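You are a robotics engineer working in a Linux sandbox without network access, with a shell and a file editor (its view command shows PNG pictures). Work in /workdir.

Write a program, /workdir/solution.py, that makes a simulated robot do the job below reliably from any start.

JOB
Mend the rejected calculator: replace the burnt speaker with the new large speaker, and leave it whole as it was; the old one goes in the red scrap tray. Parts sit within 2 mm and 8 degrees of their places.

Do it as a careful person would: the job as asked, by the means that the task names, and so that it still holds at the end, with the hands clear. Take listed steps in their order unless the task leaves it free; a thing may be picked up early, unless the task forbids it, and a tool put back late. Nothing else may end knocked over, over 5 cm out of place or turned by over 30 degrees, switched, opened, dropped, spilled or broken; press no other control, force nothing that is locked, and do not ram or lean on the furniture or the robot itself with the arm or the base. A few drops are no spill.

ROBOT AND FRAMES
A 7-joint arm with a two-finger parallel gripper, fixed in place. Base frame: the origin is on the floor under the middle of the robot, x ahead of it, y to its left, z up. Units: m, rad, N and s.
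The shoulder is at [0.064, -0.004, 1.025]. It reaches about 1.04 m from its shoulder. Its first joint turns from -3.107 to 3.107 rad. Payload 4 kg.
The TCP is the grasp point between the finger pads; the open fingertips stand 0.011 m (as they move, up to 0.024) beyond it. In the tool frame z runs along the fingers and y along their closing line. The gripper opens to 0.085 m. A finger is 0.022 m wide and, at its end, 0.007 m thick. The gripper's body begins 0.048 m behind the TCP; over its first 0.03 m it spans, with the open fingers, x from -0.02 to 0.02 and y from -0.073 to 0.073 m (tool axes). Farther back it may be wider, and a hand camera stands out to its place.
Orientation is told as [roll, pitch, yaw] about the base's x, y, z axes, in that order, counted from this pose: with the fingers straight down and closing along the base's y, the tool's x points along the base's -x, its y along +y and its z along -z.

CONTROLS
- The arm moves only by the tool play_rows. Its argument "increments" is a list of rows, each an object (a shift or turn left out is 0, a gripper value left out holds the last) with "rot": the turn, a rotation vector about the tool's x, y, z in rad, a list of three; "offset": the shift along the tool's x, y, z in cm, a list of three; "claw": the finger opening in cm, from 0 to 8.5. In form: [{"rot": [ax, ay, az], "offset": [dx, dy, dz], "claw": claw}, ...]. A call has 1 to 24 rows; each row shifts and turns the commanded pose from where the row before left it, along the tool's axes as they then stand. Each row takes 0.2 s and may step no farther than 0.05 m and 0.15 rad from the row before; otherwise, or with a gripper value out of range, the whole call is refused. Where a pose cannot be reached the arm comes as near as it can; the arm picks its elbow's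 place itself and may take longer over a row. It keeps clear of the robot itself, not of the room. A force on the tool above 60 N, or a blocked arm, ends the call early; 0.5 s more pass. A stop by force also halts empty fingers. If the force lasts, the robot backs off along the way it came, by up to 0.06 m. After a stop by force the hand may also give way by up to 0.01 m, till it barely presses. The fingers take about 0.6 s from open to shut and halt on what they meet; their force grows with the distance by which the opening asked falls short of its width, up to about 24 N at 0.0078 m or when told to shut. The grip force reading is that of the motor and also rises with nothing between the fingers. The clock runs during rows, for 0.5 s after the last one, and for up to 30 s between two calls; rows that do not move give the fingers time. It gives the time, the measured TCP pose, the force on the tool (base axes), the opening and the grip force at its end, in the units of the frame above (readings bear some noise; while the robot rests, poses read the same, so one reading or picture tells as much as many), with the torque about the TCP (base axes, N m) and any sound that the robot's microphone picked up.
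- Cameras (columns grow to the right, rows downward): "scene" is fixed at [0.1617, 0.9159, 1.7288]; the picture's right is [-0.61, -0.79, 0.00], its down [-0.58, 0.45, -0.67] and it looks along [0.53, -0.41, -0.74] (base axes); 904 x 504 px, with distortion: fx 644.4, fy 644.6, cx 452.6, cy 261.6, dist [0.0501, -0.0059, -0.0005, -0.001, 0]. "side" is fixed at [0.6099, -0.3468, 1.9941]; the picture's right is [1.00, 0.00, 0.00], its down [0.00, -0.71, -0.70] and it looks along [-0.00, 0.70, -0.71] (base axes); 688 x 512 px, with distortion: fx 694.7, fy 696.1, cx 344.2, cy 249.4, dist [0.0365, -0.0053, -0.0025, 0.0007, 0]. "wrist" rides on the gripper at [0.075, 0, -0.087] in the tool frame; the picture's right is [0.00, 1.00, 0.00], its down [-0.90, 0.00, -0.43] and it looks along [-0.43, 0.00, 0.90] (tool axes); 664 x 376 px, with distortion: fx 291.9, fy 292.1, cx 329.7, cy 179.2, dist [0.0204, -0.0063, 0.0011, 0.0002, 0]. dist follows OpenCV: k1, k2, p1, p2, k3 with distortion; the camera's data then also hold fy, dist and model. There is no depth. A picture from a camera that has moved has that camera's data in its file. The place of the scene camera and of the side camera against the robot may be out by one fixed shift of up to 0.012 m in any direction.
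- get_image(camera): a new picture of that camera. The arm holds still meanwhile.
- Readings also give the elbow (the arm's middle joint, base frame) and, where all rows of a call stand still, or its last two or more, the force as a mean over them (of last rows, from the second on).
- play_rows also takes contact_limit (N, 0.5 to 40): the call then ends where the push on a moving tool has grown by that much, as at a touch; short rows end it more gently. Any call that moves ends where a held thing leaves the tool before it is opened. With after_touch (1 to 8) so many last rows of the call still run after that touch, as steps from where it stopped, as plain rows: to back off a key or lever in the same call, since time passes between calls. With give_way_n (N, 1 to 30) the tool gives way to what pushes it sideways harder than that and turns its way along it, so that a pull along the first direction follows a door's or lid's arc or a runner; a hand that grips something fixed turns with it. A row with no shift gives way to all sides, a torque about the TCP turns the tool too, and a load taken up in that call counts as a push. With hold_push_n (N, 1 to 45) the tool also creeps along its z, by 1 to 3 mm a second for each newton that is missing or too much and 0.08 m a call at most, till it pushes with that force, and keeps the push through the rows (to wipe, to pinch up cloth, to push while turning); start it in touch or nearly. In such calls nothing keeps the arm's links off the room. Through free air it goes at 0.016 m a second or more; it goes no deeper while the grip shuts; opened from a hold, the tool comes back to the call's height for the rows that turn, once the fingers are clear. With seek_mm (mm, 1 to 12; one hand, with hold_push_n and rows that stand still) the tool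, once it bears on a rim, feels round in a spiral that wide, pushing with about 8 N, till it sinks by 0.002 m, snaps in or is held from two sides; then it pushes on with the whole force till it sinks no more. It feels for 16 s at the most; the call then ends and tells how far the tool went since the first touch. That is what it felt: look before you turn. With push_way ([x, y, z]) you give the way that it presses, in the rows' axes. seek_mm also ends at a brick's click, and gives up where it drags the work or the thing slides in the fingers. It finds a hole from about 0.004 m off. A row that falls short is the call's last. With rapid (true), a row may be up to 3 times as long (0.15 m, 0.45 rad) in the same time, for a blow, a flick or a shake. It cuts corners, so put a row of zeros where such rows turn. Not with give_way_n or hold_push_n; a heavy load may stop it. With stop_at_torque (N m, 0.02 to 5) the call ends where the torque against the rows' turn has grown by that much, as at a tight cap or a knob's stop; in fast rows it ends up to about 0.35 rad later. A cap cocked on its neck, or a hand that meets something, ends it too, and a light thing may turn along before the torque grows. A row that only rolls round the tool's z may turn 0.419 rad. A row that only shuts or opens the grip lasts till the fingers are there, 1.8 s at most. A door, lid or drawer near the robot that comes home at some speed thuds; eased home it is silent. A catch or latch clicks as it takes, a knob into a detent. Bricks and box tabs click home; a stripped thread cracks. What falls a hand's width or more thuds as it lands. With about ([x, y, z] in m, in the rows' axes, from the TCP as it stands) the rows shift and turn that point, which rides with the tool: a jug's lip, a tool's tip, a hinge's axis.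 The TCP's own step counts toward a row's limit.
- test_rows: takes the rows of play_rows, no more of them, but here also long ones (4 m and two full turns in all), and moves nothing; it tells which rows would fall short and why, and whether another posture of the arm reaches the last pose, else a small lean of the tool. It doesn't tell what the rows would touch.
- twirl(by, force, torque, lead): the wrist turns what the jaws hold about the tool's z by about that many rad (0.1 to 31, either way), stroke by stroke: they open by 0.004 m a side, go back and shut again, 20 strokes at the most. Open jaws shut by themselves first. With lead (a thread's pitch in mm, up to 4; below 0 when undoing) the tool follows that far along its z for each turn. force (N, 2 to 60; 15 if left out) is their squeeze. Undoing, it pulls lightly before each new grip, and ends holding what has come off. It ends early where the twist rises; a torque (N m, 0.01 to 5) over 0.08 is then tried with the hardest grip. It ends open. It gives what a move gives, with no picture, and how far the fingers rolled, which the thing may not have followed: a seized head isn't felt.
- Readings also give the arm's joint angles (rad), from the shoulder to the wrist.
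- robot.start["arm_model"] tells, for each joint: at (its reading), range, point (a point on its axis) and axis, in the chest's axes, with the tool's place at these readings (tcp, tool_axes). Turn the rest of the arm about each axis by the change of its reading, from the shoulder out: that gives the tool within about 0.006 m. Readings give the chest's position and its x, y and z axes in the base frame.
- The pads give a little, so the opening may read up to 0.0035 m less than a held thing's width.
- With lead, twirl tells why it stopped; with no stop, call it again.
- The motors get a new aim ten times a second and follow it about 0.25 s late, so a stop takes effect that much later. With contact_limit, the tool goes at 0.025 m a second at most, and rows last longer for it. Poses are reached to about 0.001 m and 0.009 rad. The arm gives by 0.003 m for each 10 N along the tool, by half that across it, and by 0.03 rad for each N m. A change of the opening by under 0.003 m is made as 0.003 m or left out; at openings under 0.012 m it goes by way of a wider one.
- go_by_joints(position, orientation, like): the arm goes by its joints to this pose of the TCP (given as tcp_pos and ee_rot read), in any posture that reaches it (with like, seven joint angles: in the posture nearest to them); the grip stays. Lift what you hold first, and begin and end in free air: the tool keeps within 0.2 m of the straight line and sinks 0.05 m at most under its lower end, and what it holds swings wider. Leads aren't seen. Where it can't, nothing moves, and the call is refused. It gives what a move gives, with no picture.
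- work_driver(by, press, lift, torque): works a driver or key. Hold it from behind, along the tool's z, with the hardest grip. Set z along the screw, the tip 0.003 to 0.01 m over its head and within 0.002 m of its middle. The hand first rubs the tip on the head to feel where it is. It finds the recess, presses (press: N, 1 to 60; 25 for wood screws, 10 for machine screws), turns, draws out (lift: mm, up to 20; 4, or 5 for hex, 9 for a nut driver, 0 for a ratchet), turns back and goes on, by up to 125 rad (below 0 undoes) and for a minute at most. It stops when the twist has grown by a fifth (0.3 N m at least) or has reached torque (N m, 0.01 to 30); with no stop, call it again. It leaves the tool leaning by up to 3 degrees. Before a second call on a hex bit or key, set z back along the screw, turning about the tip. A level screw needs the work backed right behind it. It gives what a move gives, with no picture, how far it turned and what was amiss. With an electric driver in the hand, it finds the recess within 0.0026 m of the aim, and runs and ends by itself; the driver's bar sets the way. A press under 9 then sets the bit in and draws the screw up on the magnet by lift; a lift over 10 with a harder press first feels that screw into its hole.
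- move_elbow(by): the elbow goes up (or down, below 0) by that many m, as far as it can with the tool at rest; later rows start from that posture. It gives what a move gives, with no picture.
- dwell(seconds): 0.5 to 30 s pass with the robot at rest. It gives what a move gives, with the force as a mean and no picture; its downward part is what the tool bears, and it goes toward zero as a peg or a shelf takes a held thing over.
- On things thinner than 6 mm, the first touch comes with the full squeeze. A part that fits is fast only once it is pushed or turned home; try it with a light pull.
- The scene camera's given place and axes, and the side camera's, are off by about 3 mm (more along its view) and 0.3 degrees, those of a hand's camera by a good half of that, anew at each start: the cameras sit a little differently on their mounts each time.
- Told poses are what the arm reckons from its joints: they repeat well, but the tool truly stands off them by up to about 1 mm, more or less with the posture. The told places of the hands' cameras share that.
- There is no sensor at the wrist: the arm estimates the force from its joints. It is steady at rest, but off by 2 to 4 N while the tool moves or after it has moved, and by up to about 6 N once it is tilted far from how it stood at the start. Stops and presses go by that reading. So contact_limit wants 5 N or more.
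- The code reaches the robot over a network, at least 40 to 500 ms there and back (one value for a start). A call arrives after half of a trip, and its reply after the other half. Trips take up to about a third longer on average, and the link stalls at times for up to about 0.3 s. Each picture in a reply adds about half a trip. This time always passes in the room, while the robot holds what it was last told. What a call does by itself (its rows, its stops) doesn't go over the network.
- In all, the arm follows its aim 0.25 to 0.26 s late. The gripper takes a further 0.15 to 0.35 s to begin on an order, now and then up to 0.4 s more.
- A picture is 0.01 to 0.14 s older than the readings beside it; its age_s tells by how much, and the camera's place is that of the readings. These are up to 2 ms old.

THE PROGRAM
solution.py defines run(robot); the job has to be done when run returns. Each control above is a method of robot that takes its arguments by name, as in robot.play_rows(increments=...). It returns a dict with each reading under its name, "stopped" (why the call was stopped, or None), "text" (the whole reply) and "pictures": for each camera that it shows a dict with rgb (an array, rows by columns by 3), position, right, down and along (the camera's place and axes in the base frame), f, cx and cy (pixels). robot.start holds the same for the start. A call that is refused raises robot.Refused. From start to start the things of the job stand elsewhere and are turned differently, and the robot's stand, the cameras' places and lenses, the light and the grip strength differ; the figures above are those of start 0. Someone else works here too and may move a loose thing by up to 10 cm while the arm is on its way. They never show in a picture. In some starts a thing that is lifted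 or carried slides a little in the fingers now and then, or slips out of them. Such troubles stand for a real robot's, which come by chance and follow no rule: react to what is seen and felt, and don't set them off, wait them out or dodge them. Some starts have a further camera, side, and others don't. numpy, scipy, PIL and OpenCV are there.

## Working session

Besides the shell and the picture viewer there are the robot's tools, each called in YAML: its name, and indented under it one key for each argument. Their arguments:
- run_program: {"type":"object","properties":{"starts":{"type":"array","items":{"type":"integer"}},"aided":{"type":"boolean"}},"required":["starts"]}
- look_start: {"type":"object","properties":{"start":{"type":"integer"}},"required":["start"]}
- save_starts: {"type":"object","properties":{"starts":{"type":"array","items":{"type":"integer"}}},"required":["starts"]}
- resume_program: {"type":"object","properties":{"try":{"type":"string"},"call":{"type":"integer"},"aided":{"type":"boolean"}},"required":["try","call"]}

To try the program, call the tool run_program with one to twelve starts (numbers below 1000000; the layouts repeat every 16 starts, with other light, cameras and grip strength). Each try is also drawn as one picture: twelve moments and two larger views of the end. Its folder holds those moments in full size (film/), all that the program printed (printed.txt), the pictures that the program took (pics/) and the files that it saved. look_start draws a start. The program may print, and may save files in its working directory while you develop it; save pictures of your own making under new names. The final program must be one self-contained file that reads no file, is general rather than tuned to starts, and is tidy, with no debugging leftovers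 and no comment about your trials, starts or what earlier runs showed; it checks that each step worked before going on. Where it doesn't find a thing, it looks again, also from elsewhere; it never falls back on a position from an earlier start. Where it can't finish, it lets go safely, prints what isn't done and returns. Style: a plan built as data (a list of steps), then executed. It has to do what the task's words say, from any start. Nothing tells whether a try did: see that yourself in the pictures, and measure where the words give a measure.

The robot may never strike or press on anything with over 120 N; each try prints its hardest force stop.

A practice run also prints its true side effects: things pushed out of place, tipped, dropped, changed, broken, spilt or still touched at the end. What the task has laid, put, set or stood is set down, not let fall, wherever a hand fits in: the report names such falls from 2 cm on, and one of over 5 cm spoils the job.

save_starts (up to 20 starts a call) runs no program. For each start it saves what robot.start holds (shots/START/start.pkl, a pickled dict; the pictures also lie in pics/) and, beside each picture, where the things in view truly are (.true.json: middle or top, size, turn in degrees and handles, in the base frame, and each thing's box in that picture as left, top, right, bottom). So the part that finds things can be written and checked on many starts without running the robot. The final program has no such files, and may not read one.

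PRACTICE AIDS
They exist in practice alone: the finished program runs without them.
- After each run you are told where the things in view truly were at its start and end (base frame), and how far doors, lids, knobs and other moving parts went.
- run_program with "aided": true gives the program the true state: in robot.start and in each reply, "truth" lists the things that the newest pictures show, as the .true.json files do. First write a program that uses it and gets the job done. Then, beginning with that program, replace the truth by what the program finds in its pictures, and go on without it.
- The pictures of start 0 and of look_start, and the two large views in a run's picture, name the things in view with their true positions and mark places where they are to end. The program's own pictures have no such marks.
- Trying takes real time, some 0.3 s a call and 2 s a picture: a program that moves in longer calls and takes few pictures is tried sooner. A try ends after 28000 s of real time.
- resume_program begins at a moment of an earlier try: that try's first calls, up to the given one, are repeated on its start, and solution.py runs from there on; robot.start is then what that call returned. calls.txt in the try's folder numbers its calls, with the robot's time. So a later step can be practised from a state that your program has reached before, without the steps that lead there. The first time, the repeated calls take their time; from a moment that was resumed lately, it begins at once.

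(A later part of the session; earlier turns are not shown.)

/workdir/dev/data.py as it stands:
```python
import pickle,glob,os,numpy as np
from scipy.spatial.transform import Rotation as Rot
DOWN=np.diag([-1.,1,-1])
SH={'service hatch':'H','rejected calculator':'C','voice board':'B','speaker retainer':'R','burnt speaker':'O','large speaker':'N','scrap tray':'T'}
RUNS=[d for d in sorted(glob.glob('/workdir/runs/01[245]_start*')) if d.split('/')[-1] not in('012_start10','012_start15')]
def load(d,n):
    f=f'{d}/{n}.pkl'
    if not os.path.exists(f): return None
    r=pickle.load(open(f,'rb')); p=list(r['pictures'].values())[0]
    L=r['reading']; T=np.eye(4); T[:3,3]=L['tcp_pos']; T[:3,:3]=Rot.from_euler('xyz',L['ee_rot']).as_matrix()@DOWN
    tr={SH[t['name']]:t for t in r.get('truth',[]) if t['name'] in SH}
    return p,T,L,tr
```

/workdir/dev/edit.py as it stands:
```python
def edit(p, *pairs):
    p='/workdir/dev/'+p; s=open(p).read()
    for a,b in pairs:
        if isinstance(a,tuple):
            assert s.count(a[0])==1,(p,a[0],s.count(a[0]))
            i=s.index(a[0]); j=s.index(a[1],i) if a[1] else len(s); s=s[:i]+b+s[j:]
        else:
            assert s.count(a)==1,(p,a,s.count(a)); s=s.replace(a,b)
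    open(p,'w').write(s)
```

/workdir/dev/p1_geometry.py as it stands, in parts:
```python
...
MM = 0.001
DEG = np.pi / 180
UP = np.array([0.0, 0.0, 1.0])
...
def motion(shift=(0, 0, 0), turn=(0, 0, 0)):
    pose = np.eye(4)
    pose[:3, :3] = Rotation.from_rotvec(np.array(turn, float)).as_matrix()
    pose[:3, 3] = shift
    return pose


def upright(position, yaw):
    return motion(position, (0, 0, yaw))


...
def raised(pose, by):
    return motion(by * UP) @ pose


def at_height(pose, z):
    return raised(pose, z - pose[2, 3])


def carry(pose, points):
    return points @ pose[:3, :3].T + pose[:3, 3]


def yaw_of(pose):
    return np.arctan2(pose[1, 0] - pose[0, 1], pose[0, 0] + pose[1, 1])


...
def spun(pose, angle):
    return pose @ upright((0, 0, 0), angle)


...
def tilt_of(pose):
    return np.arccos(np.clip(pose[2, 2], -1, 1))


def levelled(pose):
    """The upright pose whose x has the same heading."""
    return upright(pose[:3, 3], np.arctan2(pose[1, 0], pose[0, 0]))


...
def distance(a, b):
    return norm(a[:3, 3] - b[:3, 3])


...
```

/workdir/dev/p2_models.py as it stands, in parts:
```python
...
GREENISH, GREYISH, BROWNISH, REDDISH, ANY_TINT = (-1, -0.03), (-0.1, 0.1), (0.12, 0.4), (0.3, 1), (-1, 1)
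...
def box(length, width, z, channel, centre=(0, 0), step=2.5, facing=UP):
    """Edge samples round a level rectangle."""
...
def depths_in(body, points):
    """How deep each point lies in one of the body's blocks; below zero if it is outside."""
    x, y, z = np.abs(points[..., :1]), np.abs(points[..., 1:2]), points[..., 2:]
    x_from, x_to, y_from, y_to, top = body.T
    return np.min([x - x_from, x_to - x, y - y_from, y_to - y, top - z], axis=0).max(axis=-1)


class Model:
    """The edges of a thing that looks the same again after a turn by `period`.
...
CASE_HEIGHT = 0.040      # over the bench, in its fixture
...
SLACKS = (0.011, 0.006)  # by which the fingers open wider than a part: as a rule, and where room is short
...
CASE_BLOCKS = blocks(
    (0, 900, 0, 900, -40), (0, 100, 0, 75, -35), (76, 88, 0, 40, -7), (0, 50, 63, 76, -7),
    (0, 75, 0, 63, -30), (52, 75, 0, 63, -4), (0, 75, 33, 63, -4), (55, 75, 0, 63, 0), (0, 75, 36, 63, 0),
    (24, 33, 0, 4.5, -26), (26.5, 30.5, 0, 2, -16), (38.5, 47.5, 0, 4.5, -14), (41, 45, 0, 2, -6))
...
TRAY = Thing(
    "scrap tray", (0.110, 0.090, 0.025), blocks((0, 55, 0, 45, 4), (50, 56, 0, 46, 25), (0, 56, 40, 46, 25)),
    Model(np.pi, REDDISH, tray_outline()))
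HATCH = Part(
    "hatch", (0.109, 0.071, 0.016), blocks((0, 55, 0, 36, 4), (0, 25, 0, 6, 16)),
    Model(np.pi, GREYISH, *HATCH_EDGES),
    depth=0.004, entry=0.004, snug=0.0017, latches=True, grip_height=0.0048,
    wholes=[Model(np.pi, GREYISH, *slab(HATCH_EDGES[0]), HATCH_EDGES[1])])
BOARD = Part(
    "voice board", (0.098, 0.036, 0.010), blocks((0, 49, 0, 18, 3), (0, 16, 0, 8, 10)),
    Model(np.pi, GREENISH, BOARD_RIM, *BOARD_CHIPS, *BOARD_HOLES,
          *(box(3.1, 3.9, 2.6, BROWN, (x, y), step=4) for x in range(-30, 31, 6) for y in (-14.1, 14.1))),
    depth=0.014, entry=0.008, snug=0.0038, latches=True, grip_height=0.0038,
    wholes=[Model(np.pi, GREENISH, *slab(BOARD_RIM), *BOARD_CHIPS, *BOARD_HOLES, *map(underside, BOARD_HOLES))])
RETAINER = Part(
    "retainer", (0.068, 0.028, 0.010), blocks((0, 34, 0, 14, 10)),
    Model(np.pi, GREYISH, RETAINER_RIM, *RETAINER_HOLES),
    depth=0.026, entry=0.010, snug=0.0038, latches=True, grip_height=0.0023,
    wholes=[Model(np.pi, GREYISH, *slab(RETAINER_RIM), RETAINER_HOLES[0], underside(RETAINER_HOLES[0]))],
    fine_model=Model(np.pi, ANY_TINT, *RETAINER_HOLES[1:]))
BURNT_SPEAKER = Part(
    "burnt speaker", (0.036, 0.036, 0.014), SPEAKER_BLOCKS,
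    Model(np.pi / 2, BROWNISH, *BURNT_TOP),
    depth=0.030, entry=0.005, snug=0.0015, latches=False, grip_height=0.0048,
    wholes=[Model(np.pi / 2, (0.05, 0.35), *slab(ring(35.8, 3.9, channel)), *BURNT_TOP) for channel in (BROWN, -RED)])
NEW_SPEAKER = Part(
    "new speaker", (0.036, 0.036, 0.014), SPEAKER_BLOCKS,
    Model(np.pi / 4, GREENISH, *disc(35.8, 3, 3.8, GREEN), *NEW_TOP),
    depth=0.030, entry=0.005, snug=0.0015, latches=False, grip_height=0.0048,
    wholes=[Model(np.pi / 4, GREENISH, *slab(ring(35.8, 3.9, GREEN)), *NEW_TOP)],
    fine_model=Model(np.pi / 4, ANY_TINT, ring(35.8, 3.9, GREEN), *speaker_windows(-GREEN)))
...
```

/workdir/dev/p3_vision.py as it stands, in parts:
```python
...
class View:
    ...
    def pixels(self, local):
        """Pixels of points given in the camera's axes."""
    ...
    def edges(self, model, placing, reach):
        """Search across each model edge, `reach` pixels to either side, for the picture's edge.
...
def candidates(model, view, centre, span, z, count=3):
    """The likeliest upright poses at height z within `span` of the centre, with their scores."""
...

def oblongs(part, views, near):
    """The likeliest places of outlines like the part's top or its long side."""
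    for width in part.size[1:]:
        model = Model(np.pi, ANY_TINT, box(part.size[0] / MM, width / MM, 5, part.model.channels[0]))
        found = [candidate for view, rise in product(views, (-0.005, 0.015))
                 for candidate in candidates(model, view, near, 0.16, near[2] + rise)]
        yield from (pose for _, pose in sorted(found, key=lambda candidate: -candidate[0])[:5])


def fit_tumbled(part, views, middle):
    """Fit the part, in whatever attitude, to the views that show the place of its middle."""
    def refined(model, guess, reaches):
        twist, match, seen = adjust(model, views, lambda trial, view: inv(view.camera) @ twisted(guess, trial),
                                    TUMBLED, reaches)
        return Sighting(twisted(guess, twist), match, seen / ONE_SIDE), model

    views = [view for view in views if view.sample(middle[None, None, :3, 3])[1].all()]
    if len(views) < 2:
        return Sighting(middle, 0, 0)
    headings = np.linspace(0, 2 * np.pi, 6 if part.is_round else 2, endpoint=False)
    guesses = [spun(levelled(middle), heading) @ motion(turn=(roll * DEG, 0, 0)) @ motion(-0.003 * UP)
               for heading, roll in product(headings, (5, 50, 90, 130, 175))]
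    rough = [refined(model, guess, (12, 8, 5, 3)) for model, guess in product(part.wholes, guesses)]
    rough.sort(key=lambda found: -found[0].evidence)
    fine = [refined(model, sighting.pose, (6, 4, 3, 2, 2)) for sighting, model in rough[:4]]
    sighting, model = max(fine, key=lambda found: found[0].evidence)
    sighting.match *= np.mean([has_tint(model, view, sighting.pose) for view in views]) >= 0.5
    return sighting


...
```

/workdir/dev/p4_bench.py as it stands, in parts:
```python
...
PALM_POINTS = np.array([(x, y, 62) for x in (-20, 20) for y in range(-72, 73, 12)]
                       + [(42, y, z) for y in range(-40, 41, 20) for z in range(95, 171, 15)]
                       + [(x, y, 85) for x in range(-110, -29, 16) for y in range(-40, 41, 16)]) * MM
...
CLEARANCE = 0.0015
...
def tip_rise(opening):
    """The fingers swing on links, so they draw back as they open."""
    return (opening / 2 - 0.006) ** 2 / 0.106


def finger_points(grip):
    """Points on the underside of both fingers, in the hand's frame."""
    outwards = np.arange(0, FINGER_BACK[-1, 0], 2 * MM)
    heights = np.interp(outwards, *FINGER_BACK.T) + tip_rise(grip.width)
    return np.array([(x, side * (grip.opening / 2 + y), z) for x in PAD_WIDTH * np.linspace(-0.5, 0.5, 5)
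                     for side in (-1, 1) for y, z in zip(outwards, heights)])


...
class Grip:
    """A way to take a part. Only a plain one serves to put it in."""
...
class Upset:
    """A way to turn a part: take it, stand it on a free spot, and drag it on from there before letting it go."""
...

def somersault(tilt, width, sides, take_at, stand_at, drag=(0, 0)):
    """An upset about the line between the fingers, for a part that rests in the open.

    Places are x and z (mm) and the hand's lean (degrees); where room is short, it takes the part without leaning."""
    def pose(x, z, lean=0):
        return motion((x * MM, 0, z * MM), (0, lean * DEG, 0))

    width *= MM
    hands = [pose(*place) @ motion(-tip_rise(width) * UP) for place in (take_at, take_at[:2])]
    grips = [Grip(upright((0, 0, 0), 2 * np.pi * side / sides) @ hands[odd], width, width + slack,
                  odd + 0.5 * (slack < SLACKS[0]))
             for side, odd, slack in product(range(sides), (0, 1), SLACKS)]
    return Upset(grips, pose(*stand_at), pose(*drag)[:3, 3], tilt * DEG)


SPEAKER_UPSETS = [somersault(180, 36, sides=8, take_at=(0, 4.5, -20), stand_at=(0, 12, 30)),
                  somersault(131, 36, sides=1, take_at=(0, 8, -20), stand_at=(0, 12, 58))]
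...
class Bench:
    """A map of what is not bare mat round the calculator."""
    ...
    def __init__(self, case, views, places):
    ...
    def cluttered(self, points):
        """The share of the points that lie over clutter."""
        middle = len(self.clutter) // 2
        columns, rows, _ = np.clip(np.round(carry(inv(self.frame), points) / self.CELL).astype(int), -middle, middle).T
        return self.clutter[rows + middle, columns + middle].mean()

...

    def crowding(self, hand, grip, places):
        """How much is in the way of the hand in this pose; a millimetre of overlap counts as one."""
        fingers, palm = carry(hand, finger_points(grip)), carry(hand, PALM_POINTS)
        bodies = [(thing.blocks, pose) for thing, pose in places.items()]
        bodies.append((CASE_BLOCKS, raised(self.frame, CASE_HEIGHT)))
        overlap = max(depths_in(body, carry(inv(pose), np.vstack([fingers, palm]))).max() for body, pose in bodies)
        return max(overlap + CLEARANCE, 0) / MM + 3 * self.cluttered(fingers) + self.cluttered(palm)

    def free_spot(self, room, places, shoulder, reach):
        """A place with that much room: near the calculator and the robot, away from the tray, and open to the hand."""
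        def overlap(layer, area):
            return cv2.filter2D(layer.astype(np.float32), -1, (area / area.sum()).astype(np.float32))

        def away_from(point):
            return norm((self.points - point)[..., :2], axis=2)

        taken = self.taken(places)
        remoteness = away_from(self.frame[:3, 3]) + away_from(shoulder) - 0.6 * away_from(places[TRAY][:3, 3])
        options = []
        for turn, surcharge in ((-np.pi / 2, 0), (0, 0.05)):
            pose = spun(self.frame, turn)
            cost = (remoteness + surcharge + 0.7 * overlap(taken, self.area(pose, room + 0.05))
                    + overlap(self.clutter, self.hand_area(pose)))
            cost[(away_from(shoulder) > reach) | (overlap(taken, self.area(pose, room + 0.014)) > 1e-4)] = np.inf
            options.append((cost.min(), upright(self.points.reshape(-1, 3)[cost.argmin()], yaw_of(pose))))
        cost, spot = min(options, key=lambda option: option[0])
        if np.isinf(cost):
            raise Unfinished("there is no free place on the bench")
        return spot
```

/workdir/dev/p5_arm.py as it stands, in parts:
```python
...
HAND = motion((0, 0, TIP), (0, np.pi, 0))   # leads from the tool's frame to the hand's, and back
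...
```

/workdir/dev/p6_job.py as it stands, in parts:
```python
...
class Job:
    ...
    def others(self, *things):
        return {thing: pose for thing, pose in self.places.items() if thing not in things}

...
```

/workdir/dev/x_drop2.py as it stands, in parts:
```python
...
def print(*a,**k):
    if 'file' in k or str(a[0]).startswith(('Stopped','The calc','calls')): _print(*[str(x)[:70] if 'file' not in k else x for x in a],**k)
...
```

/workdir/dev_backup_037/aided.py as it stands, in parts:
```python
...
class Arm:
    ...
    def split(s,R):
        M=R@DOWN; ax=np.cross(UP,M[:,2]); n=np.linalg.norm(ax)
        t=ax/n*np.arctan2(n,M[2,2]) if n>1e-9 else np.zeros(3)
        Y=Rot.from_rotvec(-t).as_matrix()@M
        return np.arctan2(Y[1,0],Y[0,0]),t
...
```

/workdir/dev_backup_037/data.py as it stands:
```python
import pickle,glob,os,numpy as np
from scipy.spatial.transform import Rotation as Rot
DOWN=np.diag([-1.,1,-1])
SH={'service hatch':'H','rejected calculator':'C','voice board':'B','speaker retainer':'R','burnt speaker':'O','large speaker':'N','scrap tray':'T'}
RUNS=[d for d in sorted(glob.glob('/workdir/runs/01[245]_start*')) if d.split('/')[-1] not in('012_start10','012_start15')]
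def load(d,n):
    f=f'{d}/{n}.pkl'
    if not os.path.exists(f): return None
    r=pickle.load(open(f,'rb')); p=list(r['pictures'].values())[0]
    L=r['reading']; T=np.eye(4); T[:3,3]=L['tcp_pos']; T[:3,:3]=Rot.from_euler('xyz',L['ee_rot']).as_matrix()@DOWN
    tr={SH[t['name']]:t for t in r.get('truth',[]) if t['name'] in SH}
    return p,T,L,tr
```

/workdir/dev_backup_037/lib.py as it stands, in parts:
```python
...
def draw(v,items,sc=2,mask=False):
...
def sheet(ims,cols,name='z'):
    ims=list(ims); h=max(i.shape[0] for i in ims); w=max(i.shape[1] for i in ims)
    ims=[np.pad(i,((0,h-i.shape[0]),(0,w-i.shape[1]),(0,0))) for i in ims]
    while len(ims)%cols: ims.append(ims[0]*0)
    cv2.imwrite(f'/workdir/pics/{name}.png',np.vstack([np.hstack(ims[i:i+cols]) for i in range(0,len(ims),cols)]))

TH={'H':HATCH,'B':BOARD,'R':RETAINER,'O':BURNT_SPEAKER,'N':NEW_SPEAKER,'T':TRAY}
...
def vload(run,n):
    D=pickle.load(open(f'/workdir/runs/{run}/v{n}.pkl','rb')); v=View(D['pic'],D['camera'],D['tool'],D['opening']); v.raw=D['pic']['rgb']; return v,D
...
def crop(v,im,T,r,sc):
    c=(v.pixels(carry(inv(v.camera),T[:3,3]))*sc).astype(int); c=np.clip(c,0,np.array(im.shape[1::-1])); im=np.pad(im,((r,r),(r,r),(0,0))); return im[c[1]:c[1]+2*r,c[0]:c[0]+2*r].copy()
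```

```bash
cd /workdir; awk '$1>=540 && $1<=760' runs/039_start5/log.txt | grep -v " look \| find \| casefit\| case " | cut -c1-150 | awk '!/   arm/ || /snap|pop|stopp/' | head -60; awk '$1>=566 && $1<=582' runs/039_start5/log.txt | grep arm | cut -c1-100 | tail -12
```

```text
542  849.9  settle (163.1,-66.3,-40.0 y-165.2 l-0.0,-0.0) m 0.00 s 1.00
542  849.9  resight retainer False (140.2,-63.9,-37.7 y-168.0 l-0.2,-0.9)  TRUE(139.7,-63.8,-38.3 y-168.1 l t180)
542  849.9 EXC Moved the retainer is not where it was
544  852.2  settle (140.6,-64.0,-37.7 y-167.7 l-0.5,-1.1) m 1.00 s 1.00
544  852.2  resight retainer True (140.6,-64.0,-37.7 y-167.7 l-0.5,-1.1)  TRUE(139.7,-63.8,-38.3 y-168.1 l t180)
546  855.0  settle (140.3,-63.8,-37.9 y-167.7 l-0.6,-1.0) m 0.96 s 1.00
546  855.0  resight retainer True (140.3,-63.8,-37.9 y-167.7 l-0.6,-1.0)  TRUE(139.7,-63.8,-38.3 y-168.1 l t180)
546  855.0  grip retainer (140.3,-63.8,-36.2 y-167.7 l-0.6,-1.0) w 28 op 39 plain 0.00 awk 0.31
549  859.4 SAB retainer 16 23  TRUE(28.1,-11.3,-5.3 y-34.1 l t165)
549  859.4 EXC Dropped the retainer slipped out of the fingers
554  871.2  settle (7.7,0.4,-0.0 y0.1 l-0.0,-0.0) m 0.23 s 1.00
554  871.2  resight retainer False (29.3,-11.8,-5.2 y-33.6 l-7.1,-11.6)  TRUE(28.1,-11.3,-5.3 y-34.1 l t165)
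554  871.2 EXC Moved the retainer is not where it was
556  874.4  settle (29.2,-11.7,-4.7 y-34.2 l-8.0,-11.7) m 0.96 s 1.00
556  874.4  resight retainer True (29.2,-11.7,-4.7 y-34.2 l-8.0,-11.7)  TRUE(28.1,-11.3,-5.3 y-34.1 l t165)
558  876.0  settle (29.2,-11.4,-5.1 y-34.2 l-7.8,-11.9) m 0.96 s 1.00
558  876.0  resight retainer True (29.2,-11.4,-5.1 y-34.2 l-7.8,-11.9)  TRUE(28.1,-11.3,-5.3 y-34.1 l t165)
558  876.0  grip retainer (28.9,-11.2,-3.5 y-34.2 l-7.8,-11.9) w 28 op 39 plain 0.00 awk 1.82
563  882.5  infingers retainer (1.7,1.1,12.6 y-0.3 l0.3,0.1) m 0.78 held [ 0.5  0.4 -2.4] [-0.  -0.3  0.1]  TRUE(2.0,0.8,12.7 y-0.1 l t179)
566  885.0  infingers retainer (-0.3,-0.9,-13.7 y0.2 l-0.1,-0.2) m 0.80 held [ 0.5  0.4 -2.4] [ 0.  -0.3  0.1]  TRUE(-0.2,-1.3,-13.3 y-0.1 l t179)
568  886.3  infingers retainer (-0.3,-0.2,-12.2 y-0.1 l-0.1,0.2) m 0.79 held [ 0.5  0.4 -2.4] [ 0.  -0.3  0.1]  TRUE(-0.2,0.1,-12.3 y-0.1 l t179)
573  891.6  sink 2.1
582  899.5 EXC Retry the retainer did not latch
585  904.0  infingers retainer (160.1,-69.5,12.7 y-90.0 l0.3,0.2) m 0.90 held [ 2.   0.5 -1.8] [ 0.  -0.2  0.1]  TRUE(159.5,-68.1,14.7 y-90.1 l t179)
589  908.5  sink -0.4
593  912.2  settle (159.7,-67.1,-40.0 y-90.1 l-0.0,-0.0) m 1.00 s 1.00
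593  912.2  resight retainer True (159.7,-67.1,-40.0 y-90.1 l-0.0,-0.0)  TRUE(159.5,-66.7,-38.3 y-90.1 l t180)
595  913.4  settle (159.6,-67.2,-40.0 y-90.0 l-0.0,-0.0) m 1.00 s 1.00
595  913.4  resight retainer True (159.6,-67.2,-40.0 y-90.0 l-0.0,-0.0)  TRUE(159.5,-66.7,-38.3 y-90.1 l t180)
597  916.4  settle (159.9,-67.2,-40.0 y-90.1 l-0.0,-0.0) m 1.00 s 1.00
597  916.4  resight retainer True (159.9,-67.2,-40.0 y-90.1 l-0.0,-0.0)  TRUE(159.5,-66.7,-38.3 y-90.1 l t180)
597  916.4  grip retainer (159.9,-67.2,-38.3 y-90.1 l-0.0,-0.0) w 28 op 39 plain 0.00 awk 0.16
602  924.1  infingers retainer (0.9,1.1,12.4 y-0.7 l-0.1,0.1) m 0.78 held [ 0.9  0.4 -1.4] [-0.  -0.3 -0.1]  TRUE(-0.2,1.5,14.7 y-1.1 l t180)
605  926.6  infingers retainer (0.3,-1.1,-12.8 y0.2 l-0.1,0.1) m 0.85 held [ 0.9  0.4 -1.4] [-0.  -0.3 -0.1]  TRUE(-0.2,-1.3,-10.3 y-0.1 l t180)
611  933.1  sink 0.1
618  939.2 EXC Retry the retainer did not latch
621  943.7  infingers retainer (159.8,-68.1,12.0 y-90.1 l0.1,0.2) m 0.82 held [ 1.   0.5 -1.4] [-0.  -0.3 -0. ]  TRUE(159.5,-66.7,13.7 y-90.1 l t180)
625  948.2  sink 0.2
629  951.9  settle (159.6,-67.7,-40.0 y-90.4 l-0.0,-0.0) m 1.00 s 1.00
629  951.9  resight retainer True (159.6,-67.7,-40.0 y-90.4 l-0.0,-0.0) 
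632  957.8  grip retainer (159.6,-67.7,-42.9 y-0.4 l-0.0,-0.0) w 68 op 79 odd 1.00 awk 0.86
643  977.5  sink 9.5
649  985.6  grip retainer (165.5,-70.1,-37.0 y-54.7 l-16.3,-11.6) w 68 op 79 odd 0.00 awk 0.10
660 1004.6  sink 8.9
668 1014.6  settle (166.0,-68.0,-40.8 y-55.4 l26.9,19.3) m 0.16 s 1.00
683 1056.8  tumbled? (165.2,-68.9,-23.8 y34.6 l t89 m 0.67 s 0.68 (87.2,-40.5,-40.8 y-90.0 l t30 m 0.67 s 0.39
689 1084.3  inspect (165.1,-69.1,-25.0 y34.8 l t89 m 0.64 s 0.71  TRUE(168.0,-72.3,-29.3 y-145.1 l t90)
689 1084.3 EXC Moved the retainer lies awkwardly
691 1088.4  grip retainer (163.6,-67.0,-36.2 y124.8 l16.4,11.4) w 68 op 79 odd 0.00 awk 0.79
704 1113.2  sink 5.4
712 1121.7  settle (164.6,-68.0,-40.0 y-57.8 l-0.0,-0.0) m 0.00 s 1.00
712 1121.7  resight retainer False (171.2,-78.2,-40.0 y34.7 l-0.0,-0.0) 
712 1121.7 EXC Moved the retainer is not where it was
714 1126.1  settle (170.9,-77.4,-40.0 y34.7 l-0.0,-0.0) m 1.00 s 1.00
714 1126.1  resight retainer True (170.9,-77.4,-40.0 y34.7 l-0.0,-0.0) 
716 1129.0  settle (171.2,-77.0,-40.0 y34.7 l-0.0,-0.0) m 1.00 s 1.00
716 1129.0  resight retainer True (171.2,-77.0,-40.0 y34.7 l-0.0,-0.0) 
716 1129.0  grip retainer (171.2,-77.0,-38.3 y34.7 l-0.0,-0.0) w 28 op 39 plain 0.00 awk 0.37
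721 1135.5  infingers retainer (0.6,2.6,9.8 y-0.5 l0.1,0.4) m 0.79 held [-0.1  0.5 -4.9] [-0.   0.3  0.1]  TRUE(-0.2,2.9,11.7 y-0.1 l t180)
724 1138.0  infingers retainer (0.7,-1.4,-13.8 y0.0 l-0.3,0.1) m 0.75 held [-0.1  0.5 -4.9] [-0.   0.3  0.1]  TRUE(-0.2,-1.3,-12.3 y-0.1 l t179)
571  889.6    arm (-0.2,-0.9,-18.1 y-0.1 l0.0,0.5) lag 0.9 F[-3.   2.4  0.5] op 28.1 q7 1.06 dev -0.
572  890.6    arm (0.1,-1.0,-21.3 y-0.1 l0.0,0.6) lag 1.7 F[-2.9  1.4  2.8] op 28.1 q7 1.06 dev -0.3
573  891.6    arm (0.0,-0.9,-21.5 y-0.0 l0.0,0.9) lag 5.5 F[-3.9 -0.8  9.2] op 28.1 q7 1.06 dev -0.3
574  892.5    arm (0.0,-0.8,-21.6 y-0.0 l0.0,0.9) lag 8.4 F[-4.9 -2.5 14. ] op 28.1 q7 1.07 dev -0.3
575  893.3    arm (0.0,-0.7,-21.6 y-0.0 l0.0,0.8) lag 11.4 F[-5.9 -3.5 19.3] op 28.1 q7 1.06 dev -0.
576  894.1    arm (-0.0,-0.6,-21.7 y-0.0 l0.0,0.7) lag 14.3 F[-7.  -5.  24.2] op 28.1 q7 1.06 dev -0
577  895.0    arm (-0.0,-0.5,-21.8 y-0.1 l0.1,0.6) lag 17.2 F[-8.2 -6.5 29.3] op 28.1 q7 1.06 dev -0
578  895.8    arm (-0.0,0.0,-22.2 y-0.1 l0.2,0.4) lag 19.8 F[-8.5 -7.9 33.6] op 28.1 q7 1.06 dev -0.
579  896.6    arm (-0.1,0.1,-22.7 y-0.1 l0.3,0.4) lag 22.3 F[-8.8 -7.3 36.4] op 28.1 q7 1.06 dev -0.
580  897.4    arm (-0.2,0.1,-24.0 y-0.1 l0.4,0.4) lag 24.0 F[-8.7 -7.6 40.3] op 28.1 q7 1.05 dev -0.
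581  898.2    arm (-0.3,0.3,-24.7 y-0.1 l0.4,0.4) lag 26.3 F[-7.9 -8.5 43.8] op 28.1 q7 1.05 dev -0.
582  899.5    arm (-0.1,-0.9,-24.2 y-0.1 l0.1,0.4) lag 1.0 F[-2.3  2.4  2.5] op 28.1 q7 1.05 dev -0.
```

```bash
cd /workdir; for r in 0 2; do tail -n 75 runs/039_start$r/log.txt | grep -v "casefit\| case \|   arm" | cut -c1-170 | tail -n 32 | grep -v look; done; grep -A14 "grip retainer" runs/039_start2/log.txt | tail -15 | head -5 | cut -c1-200
cat > /tmp/v.py <<'E'
exec(open('/workdir/dev/lib.py').read())
ims=[]
for run,ns,P in (('039_start0',(79,80,81,73),(0.504,0.422,0.787)),('039_start2',(98,99,100,102),(0.434,0.505,0.783))):
    for n in ns:
        v,D=vload(run,n); ims.append(crop(v,draw(v,[],2),motion(P),150,2))
sheet(ims,4)
E
python3 /tmp/v.py
```

```text
302  474.6  grip retainer (145.2,-58.1,-38.3 y-30.4 l0.0,0.0) w 28 op 39 plain 0.00 awk 0.06
305  479.1 SAB retainer 1 7 
305  479.1 EXC Dropped the retainer slipped out of the fingers
310  487.1  settle (8.5,1.4,-0.0 y0.2 l-0.0,0.0) m 0.16 s 1.00
310  487.1  find (-22.8,49.0,5.3 y-179.9 l7.6,0.2) m 0.48 s 0.95
314  492.6  find (-20.8,45.9,7.7 y179.8 l6.1,-0.9) m 0.51 s 1.00
316  500.0  find (21.4,-75.5,-41.3 y178.9 l-7.0,2.0) m 0.52 s 1.00
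318  507.5  find (19.9,-54.7,2.4 y-179.4 l-1.8,-5.7) m 0.50 s 1.00
321  517.5  find (-263.3,-45.8,0.0 y90.1 l-0.0,0.0) m 0.65 s 1.00
323  523.4  find (79.9,37.0,-31.5 y87.6 l-5.9,-6.6) m 0.55 s 1.00
325  528.8  find (165.0,143.7,-0.0 y-172.4 l-0.0,0.0) m 0.00 s 1.00
325  528.8  tumbled? (14.5,215.8,-21.7 y4.3  t133 m 0.68 s 0.60 (-171.4,-8.9,-33.1 y178.7  t174 m 0.49 s 0.65
334  561.2  inspect (18.0,213.5,-33.7 y-173.9  t61 m 0.47 s 0.71 
342  580.5  inspect (-169.9,-10.8,-30.8 y-179.9  t161 m 0.42 s 0.71 
349  596.4  inspect (-166.2,-61.3,-8.0 y-91.3  t98 m 0.27 s 0.65 
349  596.4 EXC Unfinished the retainer is nowhere to be seen
418  711.3  find (83.5,39.5,-38.7 y86.4 l-9.0,-7.6) m 0.56 s 1.00
420  716.7  find (448.7,6.8,0.0 y89.2 l0.0,-0.0) m 0.42 s 1.00
420  716.7  tumbled? (10.8,227.9,-35.7 y5.6  t126 m 0.79 s 0.46 (23.6,220.0,-25.6 y5.7  t133 m 0.67 s 0.71
430  750.8  inspect (10.7,223.8,-34.9 y10.0  t110 m 0.51 s 0.49 
430  750.8 EXC Moved the retainer lies awkwardly
434  769.6  grip retainer (-9.7,215.6,-33.5 y2.2 l17.5,0.4) w 12 op 18 odd 0.80 awk 0.45
435  773.2 EXC Retry stopped in row 10: the force on the tool changed by as much as was asked; the commanded pose now lies on the row's line, as far along as the tool got
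445  788.9  inspect (10.7,223.8,-57.4 y96.2  t0 m 0.00 s 0.00 
448  794.1  settle (11.8,226.5,-40.0 y94.7 l0.0,-0.0) m 0.00 s 1.00
448  794.1  find (-23.7,294.9,-26.0 y-177.0 l0.0,-0.0) m 0.16 s 1.00
452  801.3  find (-28.8,515.2,0.0 y-179.7 l0.0,-0.0) m 0.55 s 1.00
454  808.4  find (16.7,229.7,0.0 y-174.2 l0.0,-0.0) m 0.33 s 1.00
458  822.2  find (57.3,511.5,0.9 y178.5 l-2.9,-0.6) m 0.64 s 1.00
462  834.5  find (-264.4,-44.7,-0.0 y89.8 l0.0,-0.0) m 0.67 s 1.00
464  840.0  find (0.1,-54.8,12.2 y178.8 l-5.7,13.0) m 0.59 s 1.00
466  845.1  find (191.7,147.5,0.0 y-176.9 l0.0,-0.0) m 0.00 s 1.00
466  845.1  tumbled? (-35.8,519.3,13.6 y141.0  t155 m 0.71 s 0.62 (-6.6,-55.9,17.3 y-180.0  t98 m 0.56 s 0.71
467  862.6 EXC Unfinished a place is out of the arm's reach
434  769.6  grip retainer (-9.7,215.6,-33.5 y2.2 l17.5,0.4) w 12 op 18 odd 0.80 awk 0.45
435  773.2    arm (-10.3,216.7,-21.2 y2.0 l18.1,0.7) lag 0.0 F[ 0.1 -0.8  2. ] op 17.5 q7 1.46 dev -0.03  stopped in row 10: the force on the tool changed by as much as was asked; the commanded pose n
435  773.2 EXC Retry stopped in row 10: the force on the tool changed by as much as was asked; the commanded pose now lies on the row's line, as far along as the tool got
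436  774.7    arm (-10.3,216.2,25.0 y1.9 l19.1,0.7) lag 0.0 F[0.1 0.4 0.2] op 17.5 q7 1.46 dev -0.03  
437  776.1    arm (-10.2,216.3,24.3 y1.9 l19.1,0.7) lag -0.7 F[ 0.   0.5 -0.4] op 85.2 q7 1.46 dev -0.03  
```

View /workdir/pics/z.png

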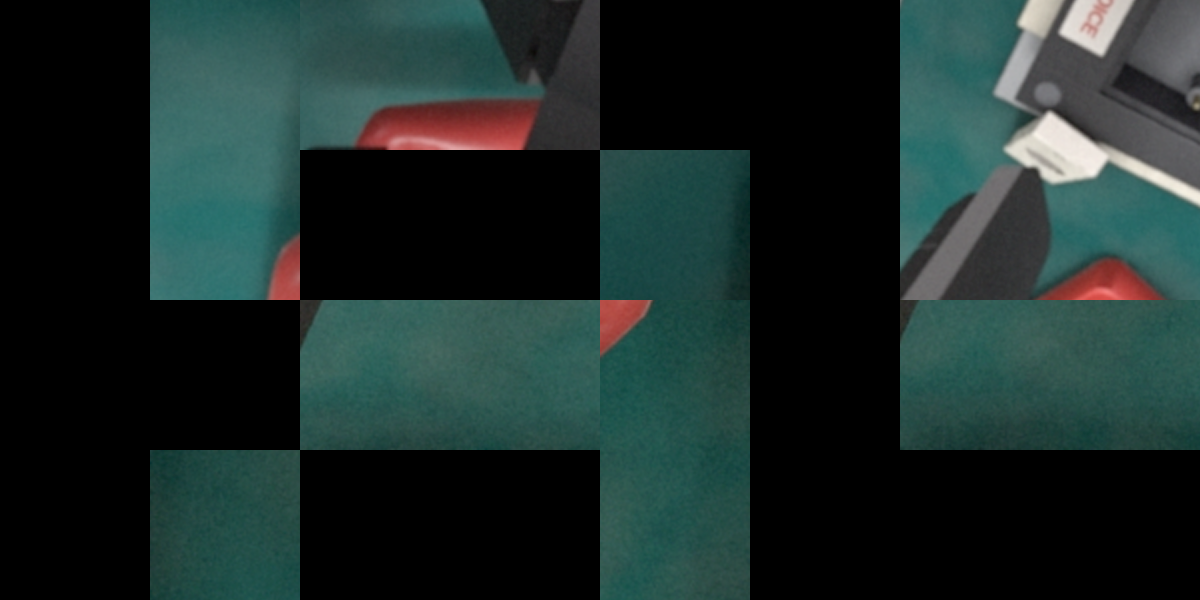

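```bash
cd /workdir; python3 - <<'E'
exec(open('/workdir/dev/edit.py').read())
edit('p4_bench.py',
(("    def crowding(","    def free_spot("),'''    def overlap(self, points, places):
        """How deep the points reach into the bench, the case or the things in these places."""
        bodies = [(thing.blocks, pose) for thing, pose in places.items()]
        bodies.append((CASE_BLOCKS, raised(self.frame, CASE_HEIGHT)))
        return max(depths_in(body, carry(inv(pose), points)).max() for body, pose in bodies)

    def admits(self, part, pose, places):
        """Whether the part can lie so: on something, in nothing, and not where there was clutter before."""
        points = carry(pose, part.points)
        return abs(self.overlap(points, places)) < 0.005 and self.cluttered(points) < 0.5

    def crowding(self, hand, grip, places):
        """How much is in the way of the hand in this pose; a millimetre of overlap counts as one."""
        fingers, palm = carry(hand, finger_points(grip)), carry(hand, PALM_POINTS)
        overlap = self.overlap(np.vstack([fingers, palm]), places)
        return max(overlap + CLEARANCE, 0) / MM + 3 * self.cluttered(fingers) + self.cluttered(palm)

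'''),
(("def somersault(","SPEAKER_UPSETS = ["),'''def somersault(tilt, width, sides, take_at, stand_at, drag=(0, 0)):
    """An upset about the line between the fingers, for a part that rests in the open.

    Places are x and z (mm) and the hand's lean (degrees)."""
    def pose(x, z, lean=0):
        return motion((x * MM, 0, z * MM), (0, lean * DEG, 0))

    width *= MM
    hand = pose(*take_at) @ motion(-tip_rise(width) * UP)
    grips = [Grip(upright((0, 0, 0), turn) @ hand, width, width + slack, 0.5 * (slack < SLACKS[0]))
             for turn, slack in product(np.linspace(0, 2 * np.pi, sides, endpoint=False), SLACKS)]
    return Upset(grips, pose(*stand_at), pose(*drag)[:3, 3], tilt * DEG)


'''))
E
cat > dev/u9.py <<'E'
import sys
exec(open('/workdir/dev/lib.py').read())
import time,re
PART={p.name:p for p in (HATCH,BOARD,RETAINER,BURNT_SPEAKER,NEW_SPEAKER)}
class FakeRobot: pass
def fakejob(run,n):
    D=vload(run,n)[1]; j=Job.__new__(Job); r=FakeRobot(); r.start=pickle.load(open('/workdir/shots/1/start.pkl','rb'))
    Job.__init__(j,r); j.case=D['case']; TH={**PART,TRAY.name:TRAY}; j.places={TH[k]:p for k,p in D['places'].items()}
    m=next(m for m in range(3,20) if vload(run,m)[1]['step'].startswith('find the tray'))
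    P=vload(run,m+3)[1]['places']
    j.bench=Bench(j.case,[vload(run,k)[0] for k in (m,m+1,m+2)],{TH[k]:P[k] for k in ('scrap tray','new speaker')}); return j
rel=lambda j,P:(lambda E:f"({E[0,3]*1e3:.0f},{E[1,3]*1e3:.0f},{E[2,3]*1e3:.0f} y{yaw_of(levelled(E))/DEG:.0f} t{tilt_of(E)/DEG:.0f})")(inv(j.case)@P)
def searches(pat,word='tumbled?'):
    for d in sorted(glob.glob('/workdir/runs/'+pat)):
        for l in open(d+'/log.txt'):
            w=l.split()
            if w[2]=='look': n=int(w[4])
            if w[2]==word: yield d.split('/')[-1],n
def part_of(D): return next(p for k,p in PART.items() if k in D['step'])
def views_of(run,n,k):
    VD=[vload(run,m) for m in range(n-k+1,n+1)]
    for v,D in VD: v.case=D['case']
    return [v for v,_ in VD],VD[0][1]
E
cat > /tmp/v.py <<'E'
exec(open('/workdir/dev/u9.py').read())
print(list(searches('039_start[02]')))
ims=[]
for run,n in (('039_start0',78),('039_start2',97)):
    views,D=views_of(run,n,6); j=fakejob(run,n); part=part_of(D); near=at_height(views[0].tool@HAND,j.bench_top+0.008)
    for p in oblongs(part,views[:3],near[:3,3]):
        s=fit_tumbled(part,views,p); print(rel(j,p),rel(j,s.pose),f'{s.match:.2f} {s.seen:.2f} {j.bench.overlap(carry(s.pose,part.points),j.others(part))*1e3:.0f}')
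    ims+=[cv2.resize(draw(v,[],1),None,fx=0.75,fy=0.75) for v in views[:3]]
sheet(ims,3)
E
python3 /tmp/v.py
```

```text
[('039_start0', 37), ('039_start0', 47), ('039_start0', 78), ('039_start2', 41), ('039_start2', 51), ('039_start2', 61), ('039_start2', 71), ('039_start2', 97), ('039_start2', 110)]
(-170,-52,-17 y86 t0) (-168,-66,-10 y89 t125) 0.42 0.48 4
(-166,-7,-37 y-176 t0) (-171,-9,-33 y179 t174) 0.49 0.65 10
(2,217,-37 y-176 t0) (15,216,-22 y4 t133) 0.69 0.60 0
(23,198,-17 y-176 t0) (24,217,-22 y5 t133) 0.67 0.71 -1
(-166,-7,-37 y179 t0) (-171,-9,-33 y-1 t174) 0.49 0.65 10
(-86,4,-17 y91 t0) (-86,4,-17 y91 t0) 0.00 0.00 6
(22,202,-17 y-176 t0) (24,217,-21 y5 t133) 0.67 0.71 -1
(-41,71,-17 y179 t0) (-41,71,-17 y179 t0) 0.00 0.00 7
(-86,28,-17 y91 t0) (-86,28,-17 y91 t0) 0.00 0.00 6
(-91,14,-17 y91 t0) (-83,13,-29 y-90 t165) 0.68 0.34 7
(-171,-51,-17 y86 t0) (-170,-50,-3 y-90 t156) 0.42 0.61 -6
(-167,-5,-37 y179 t0) (-171,-7,-43 y-1 t6) 0.50 0.64 10
(4,216,-37 y-176 t0) (7,209,-16 y6 t138) 0.66 0.53 -7
(-166,-6,-37 y179 t0) (-172,-7,-33 y179 t174) 0.50 0.64 10
(25,197,-17 y-176 t0) (24,220,-25 y6 t133) 0.65 0.71 3
(21,201,-17 y-176 t0) (24,213,-33 y-174 t48) 0.64 0.71 3
(55,71,-17 y179 t0) (65,61,-44 y-0 t2) 0.84 0.22 15
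(26,71,-17 y179 t0) (26,71,-17 y179 t0) 0.00 0.00 7
(2,71,-17 y179 t0) (2,71,-17 y179 t0) 0.00 0.00 7
(1,222,-37 y-176 t0) (11,228,-35 y5 t127) 0.70 0.39 13
```

View /workdir/pics/z.png

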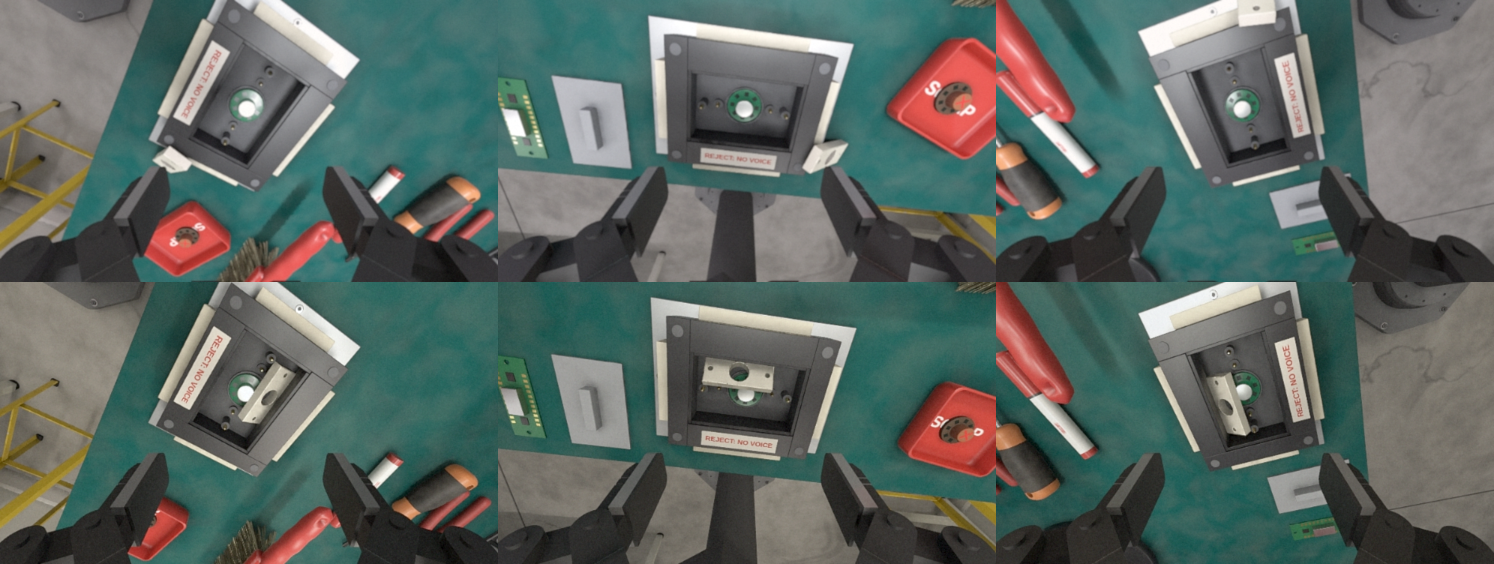

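```bash
cd /workdir; python3 - <<'E'
exec(open('/workdir/dev/edit.py').read())
edit('p3_vision.py',
(("def oblongs(","def fit_tumbled("),'''def oblongs(part, views, near):
    """Places with edges like those of the part's top or long side, the likeliest first."""
    length, *widths = np.divide(part.size, MM)
    outlines = [Model(np.pi, ANY_TINT, box(length, width, 5, part.model.channels[0])) for width in widths]
    found = [candidate for model, view, rise in product([part.model, *outlines], views, (-0.005, 0.015))
             for candidate in candidates(model, view, near, 0.13, near[2] + rise, count=6)]
    return [pose for _, pose in sorted(found, key=lambda candidate: -candidate[0])]


def distinct(poses):
    """The poses that are not close to an earlier one."""
    kept = []
    for pose in poses:
        if all(distance(pose, other) > 0.012 for other in kept):
            kept.append(pose)
    return kept


'''),
(("    headings = np.linspace(0, 2 * np.pi, 6 if","    rough = ["),'''    headings = np.linspace(0, 2 * np.pi, 6 if part.is_round else 2, endpoint=False)
    turns = [(roll, 0, 0) for roll in (5, 50, 90, 130, 175)] + [(0, 45, 0)] * (not part.is_round)
    guesses = [spun(levelled(middle), heading) @ motion(turn=np.multiply(turn, DEG)) @ motion(-0.003 * UP)
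               for heading, turn in product(headings, turns)]
'''))
E
cat > /tmp/v.py <<'E'
exec(open('/workdir/dev/u9.py').read())
for run,n,k in (('039_start0',78,6),('039_start2',97,6),('038_start0',57,5),('038_start8',87,5),('037_start146',53,5)):
    views,D=views_of(run,n,k); j=fakejob(run,n); part=part_of(D); near=at_height(views[0].tool@HAND,j.bench_top+0.008); t0=time.time()
    oth=j.others(part)
    seeds=distinct([p for p in oblongs(part,views[:3],near[:3,3]) if j.bench.overlap(p[None,:3,3]+0.004*UP,oth)<0 and not j.bench.cluttered(p[None,:3,3])]); t1=time.time()
    out=[]
    for i,p in enumerate(seeds):
        s=fit_tumbled(part,views,p); out.append((s.score,i,rel(j,p),rel(j,s.pose),j.bench.admits(part,s.pose,oth)))
    print(run,len(seeds),f'{t1-t0:.0f}s {time.time()-t1:.0f}s')
    for o in [o for o in sorted(out,reverse=True) if o[4]][:6]: print(f'  {o[0]:.2f}',*o[1:4])
E
python3 /tmp/v.py
```

```text
039_start0 30 4s 26s
  0.38 6 (-134,-23,-17 y91 t0) (-137,-30,-19 y90 t118)
  0.34 25 (-165,-11,-17 y91 t0) (-168,-18,-11 y91 t123)
039_start2 26 3s 18s
  0.76 1 (-11,14,-17 y-176 t0) (-9,15,-21 y-180 t40)
  0.46 10 (12,17,-17 y-171 t0) (7,24,-15 y0 t107)
  0.39 21 (-164,-20,-17 y86 t0) (-168,-31,-11 y91 t122)
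  0.32 24 (-26,1,-17 y91 t0) (-26,0,-15 y93 t20)
038_start0 31 3s 20s
  0.62 7 (-94,14,-37 y91 t0) (-103,17,-10 y-82 t125)
  0.56 2 (-109,6,-17 y91 t0) (-104,8,-28 y91 t54)
  0.51 17 (-160,-24,-17 y86 t0) (-161,-34,-17 y-90 t28)
  0.46 3 (-109,-40,-17 y91 t0) (-101,-40,-13 y-94 t125)
  0.32 9 (-144,-7,-17 y179 t0) (-145,-8,-6 y180 t167)
  0.00 24 (101,-13,-37 y91 t0) (101,-13,-37 y91 t0)
038_start8 47 3s 31s
  0.59 1 (-210,67,-37 y153 t0) (-215,64,-25 y-27 t91)
  0.58 0 (-218,60,-17 y153 t0) (-220,55,-25 y153 t89)
  0.51 3 (-109,8,-17 y91 t0) (-111,10,-18 y91 t54)
  0.50 4 (-109,-12,-17 y91 t0) (-103,-7,-13 y-89 t126)
  0.49 29 (-112,40,-17 y91 t0) (-102,36,-14 y-86 t125)
  0.48 2 (-226,56,-37 y153 t0) (-222,51,-22 y153 t105)
037_start146 29 4s 29s
  0.51 16 (-13,24,-17 y179 t0) (-2,16,-18 y-180 t49)
  0.19 15 (52,-90,-17 y179 t0) (53,-76,10 y-1 t134)
```

```bash
cd /workdir; cat > /tmp/v.py <<'E'
exec(open('/workdir/dev/u9.py').read())
def groups(part,views,pose):
    m=part.wholes[0]; n=len(m.surface)*4; idx=np.arange(len(m.points))
    g=np.where(idx>=n,2,np.where(np.abs(m.tangents[:,0])>0.5,0,1)); hit=np.zeros(3); tot=np.zeros(3)
    for v in views:
        pl=inv(v.camera)@pose; sh,px,nor,st=v.edges(m,pl,2); gap=np.abs(np.sum((v.pixels(carry(pl,m.points))-px)*nor,1))
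        for k in range(3): hit[k]+=np.sum((st*(gap<1))[g==k]); tot[k]+=sh[g==k].sum()
    return np.round(hit/np.maximum(tot,1),2)
done=0
for run,n in searches('039*','inspect'):
    views,D=views_of(run,n,3); part=part_of(D)
    if part.is_round or (run=='039_start5' and n>200): continue
    j=fakejob(run,n); s=fit_tumbled(part,views,at_height(views[0].tool@HAND,j.case[2,3]-0.016)@motion(turn=(0,0,-yaw_of(views[0].tool@HAND)+(np.radians(D['truth'][part.name]['yaw']) if part.name in D['truth'] else yaw_of(j.case)))))
    print(run,n,rel(j,s.pose),f'{s.score:.2f}',groups(part,views,s.pose),f'ov {j.bench.overlap(carry(s.pose,part.points),j.others(part))*1e3:.0f}',part.name in D['truth'])
for run,n,k,P in (('038_start0',57,5,[(8,-18,-16,0),(-94,14,-37,91),(-109,6,-17,91),(-160,-24,-17,86)]),('038_start8',87,5,[(-210,67,-37,153),(-109,8,-17,91)])):
    views,D=views_of(run,n,k); j=fakejob(run,n); part=part_of(D)
    for p in P:
        s=fit_tumbled(part,views,j.case@upright(np.array(p[:3])*MM,p[3]*DEG)); print(run,n,rel(j,s.pose),f'{s.score:.2f}',groups(part,views,s.pose),f'ov {j.bench.overlap(carry(s.pose,part.points),j.others(part))*1e3:.0f}')
E
python3 /tmp/v.py
```

```text
039_start0 68 (42,-17,-8 y-11 t32) 0.89 [0.87 0.82 0.99] ov 1 True
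039_start0 81 (20,214,-33 y-174 t61) 0.51 [0.58 0.51 0.34] ov 6 False
039_start0 84 (-170,-7,-41 y-180 t19) 0.42 [0.58 0.49 0.03] ov 9 False
039_start0 87 (-169,-55,-44 y180 t2) 0.29 [0.08 0.96 0.15] ov 9 False
039_start1 48 (-37,14,-6 y-12 t16) 0.92 [0.88 0.91 1.  ] ov 1 True
039_start2 87 (-39,17,3 y-25 t144) 0.84 [0.74 0.92 0.99] ov 0 True
039_start2 100 (11,224,-7 y6 t87) 0.34 [0.5  0.14 0.16] ov -19 False
039_start2 103 (15,223,-22 y6 t67) 0.44 [0.67 0.24 0.12] ov -5 False
039_start3 62 (1,9,-10 y-2 t152) 0.89 [0.99 0.64 0.88] ov 4 True
039_start3 69 (0,6,-10 y3 t152) 0.85 [0.89 0.71 0.89] ov 4 True
039_start3 79 (170,-93,-25 y142 t90) 0.75 [0.91 0.82 0.15] ov -1 True
039_start5 146 (-41,16,-8 y-20 t30) 0.90 [0.86 0.89 1.  ] ov 1 True
039_start5 153 (0,-6,-10 y171 t156) 0.80 [0.83 0.66 0.87] ov 4 True
039_start5 180 (165,-69,-25 y35 t89) 0.64 [0.86 0.75 0.11] ov -1 True
039_start5 199 (165,-69,-25 y35 t90) 0.70 [0.91 0.82 0.18] ov -1 True
039_start8 45 (37,-17,0 y-6 t149) 0.78 [0.68 0.8  0.98] ov 1 True
039_start8 56 (-3,19,-13 y4 t141) 0.76 [0.7  0.67 0.92] ov 1 True
039_start8 87 (1,16,-18 y180 t47) 0.54 [0.56 0.46 0.55] ov 1 True
038_start0 57 (9,-22,-13 y0 t139) 0.73 [0.8  0.65 0.67] ov -0
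038_start0 57 (-91,19,-45 y90 t53) 0.44 [0.92 0.36 0.99] ov 20
038_start0 57 (-101,3,-14 y-100 t126) 0.55 [0.54 0.48 0.17] ov 3
038_start0 57 (-161,-34,-17 y-90 t28) 0.51 [0.85 0.26 0.01] ov -0
038_start8 87 (-215,64,-25 y-27 t91) 0.59 [0.85 0.57 0.07] ov -0
038_start8 87 (-100,18,-33 y107 t54) 0.47 [0.61 0.31 0.5 ] ov 19
```

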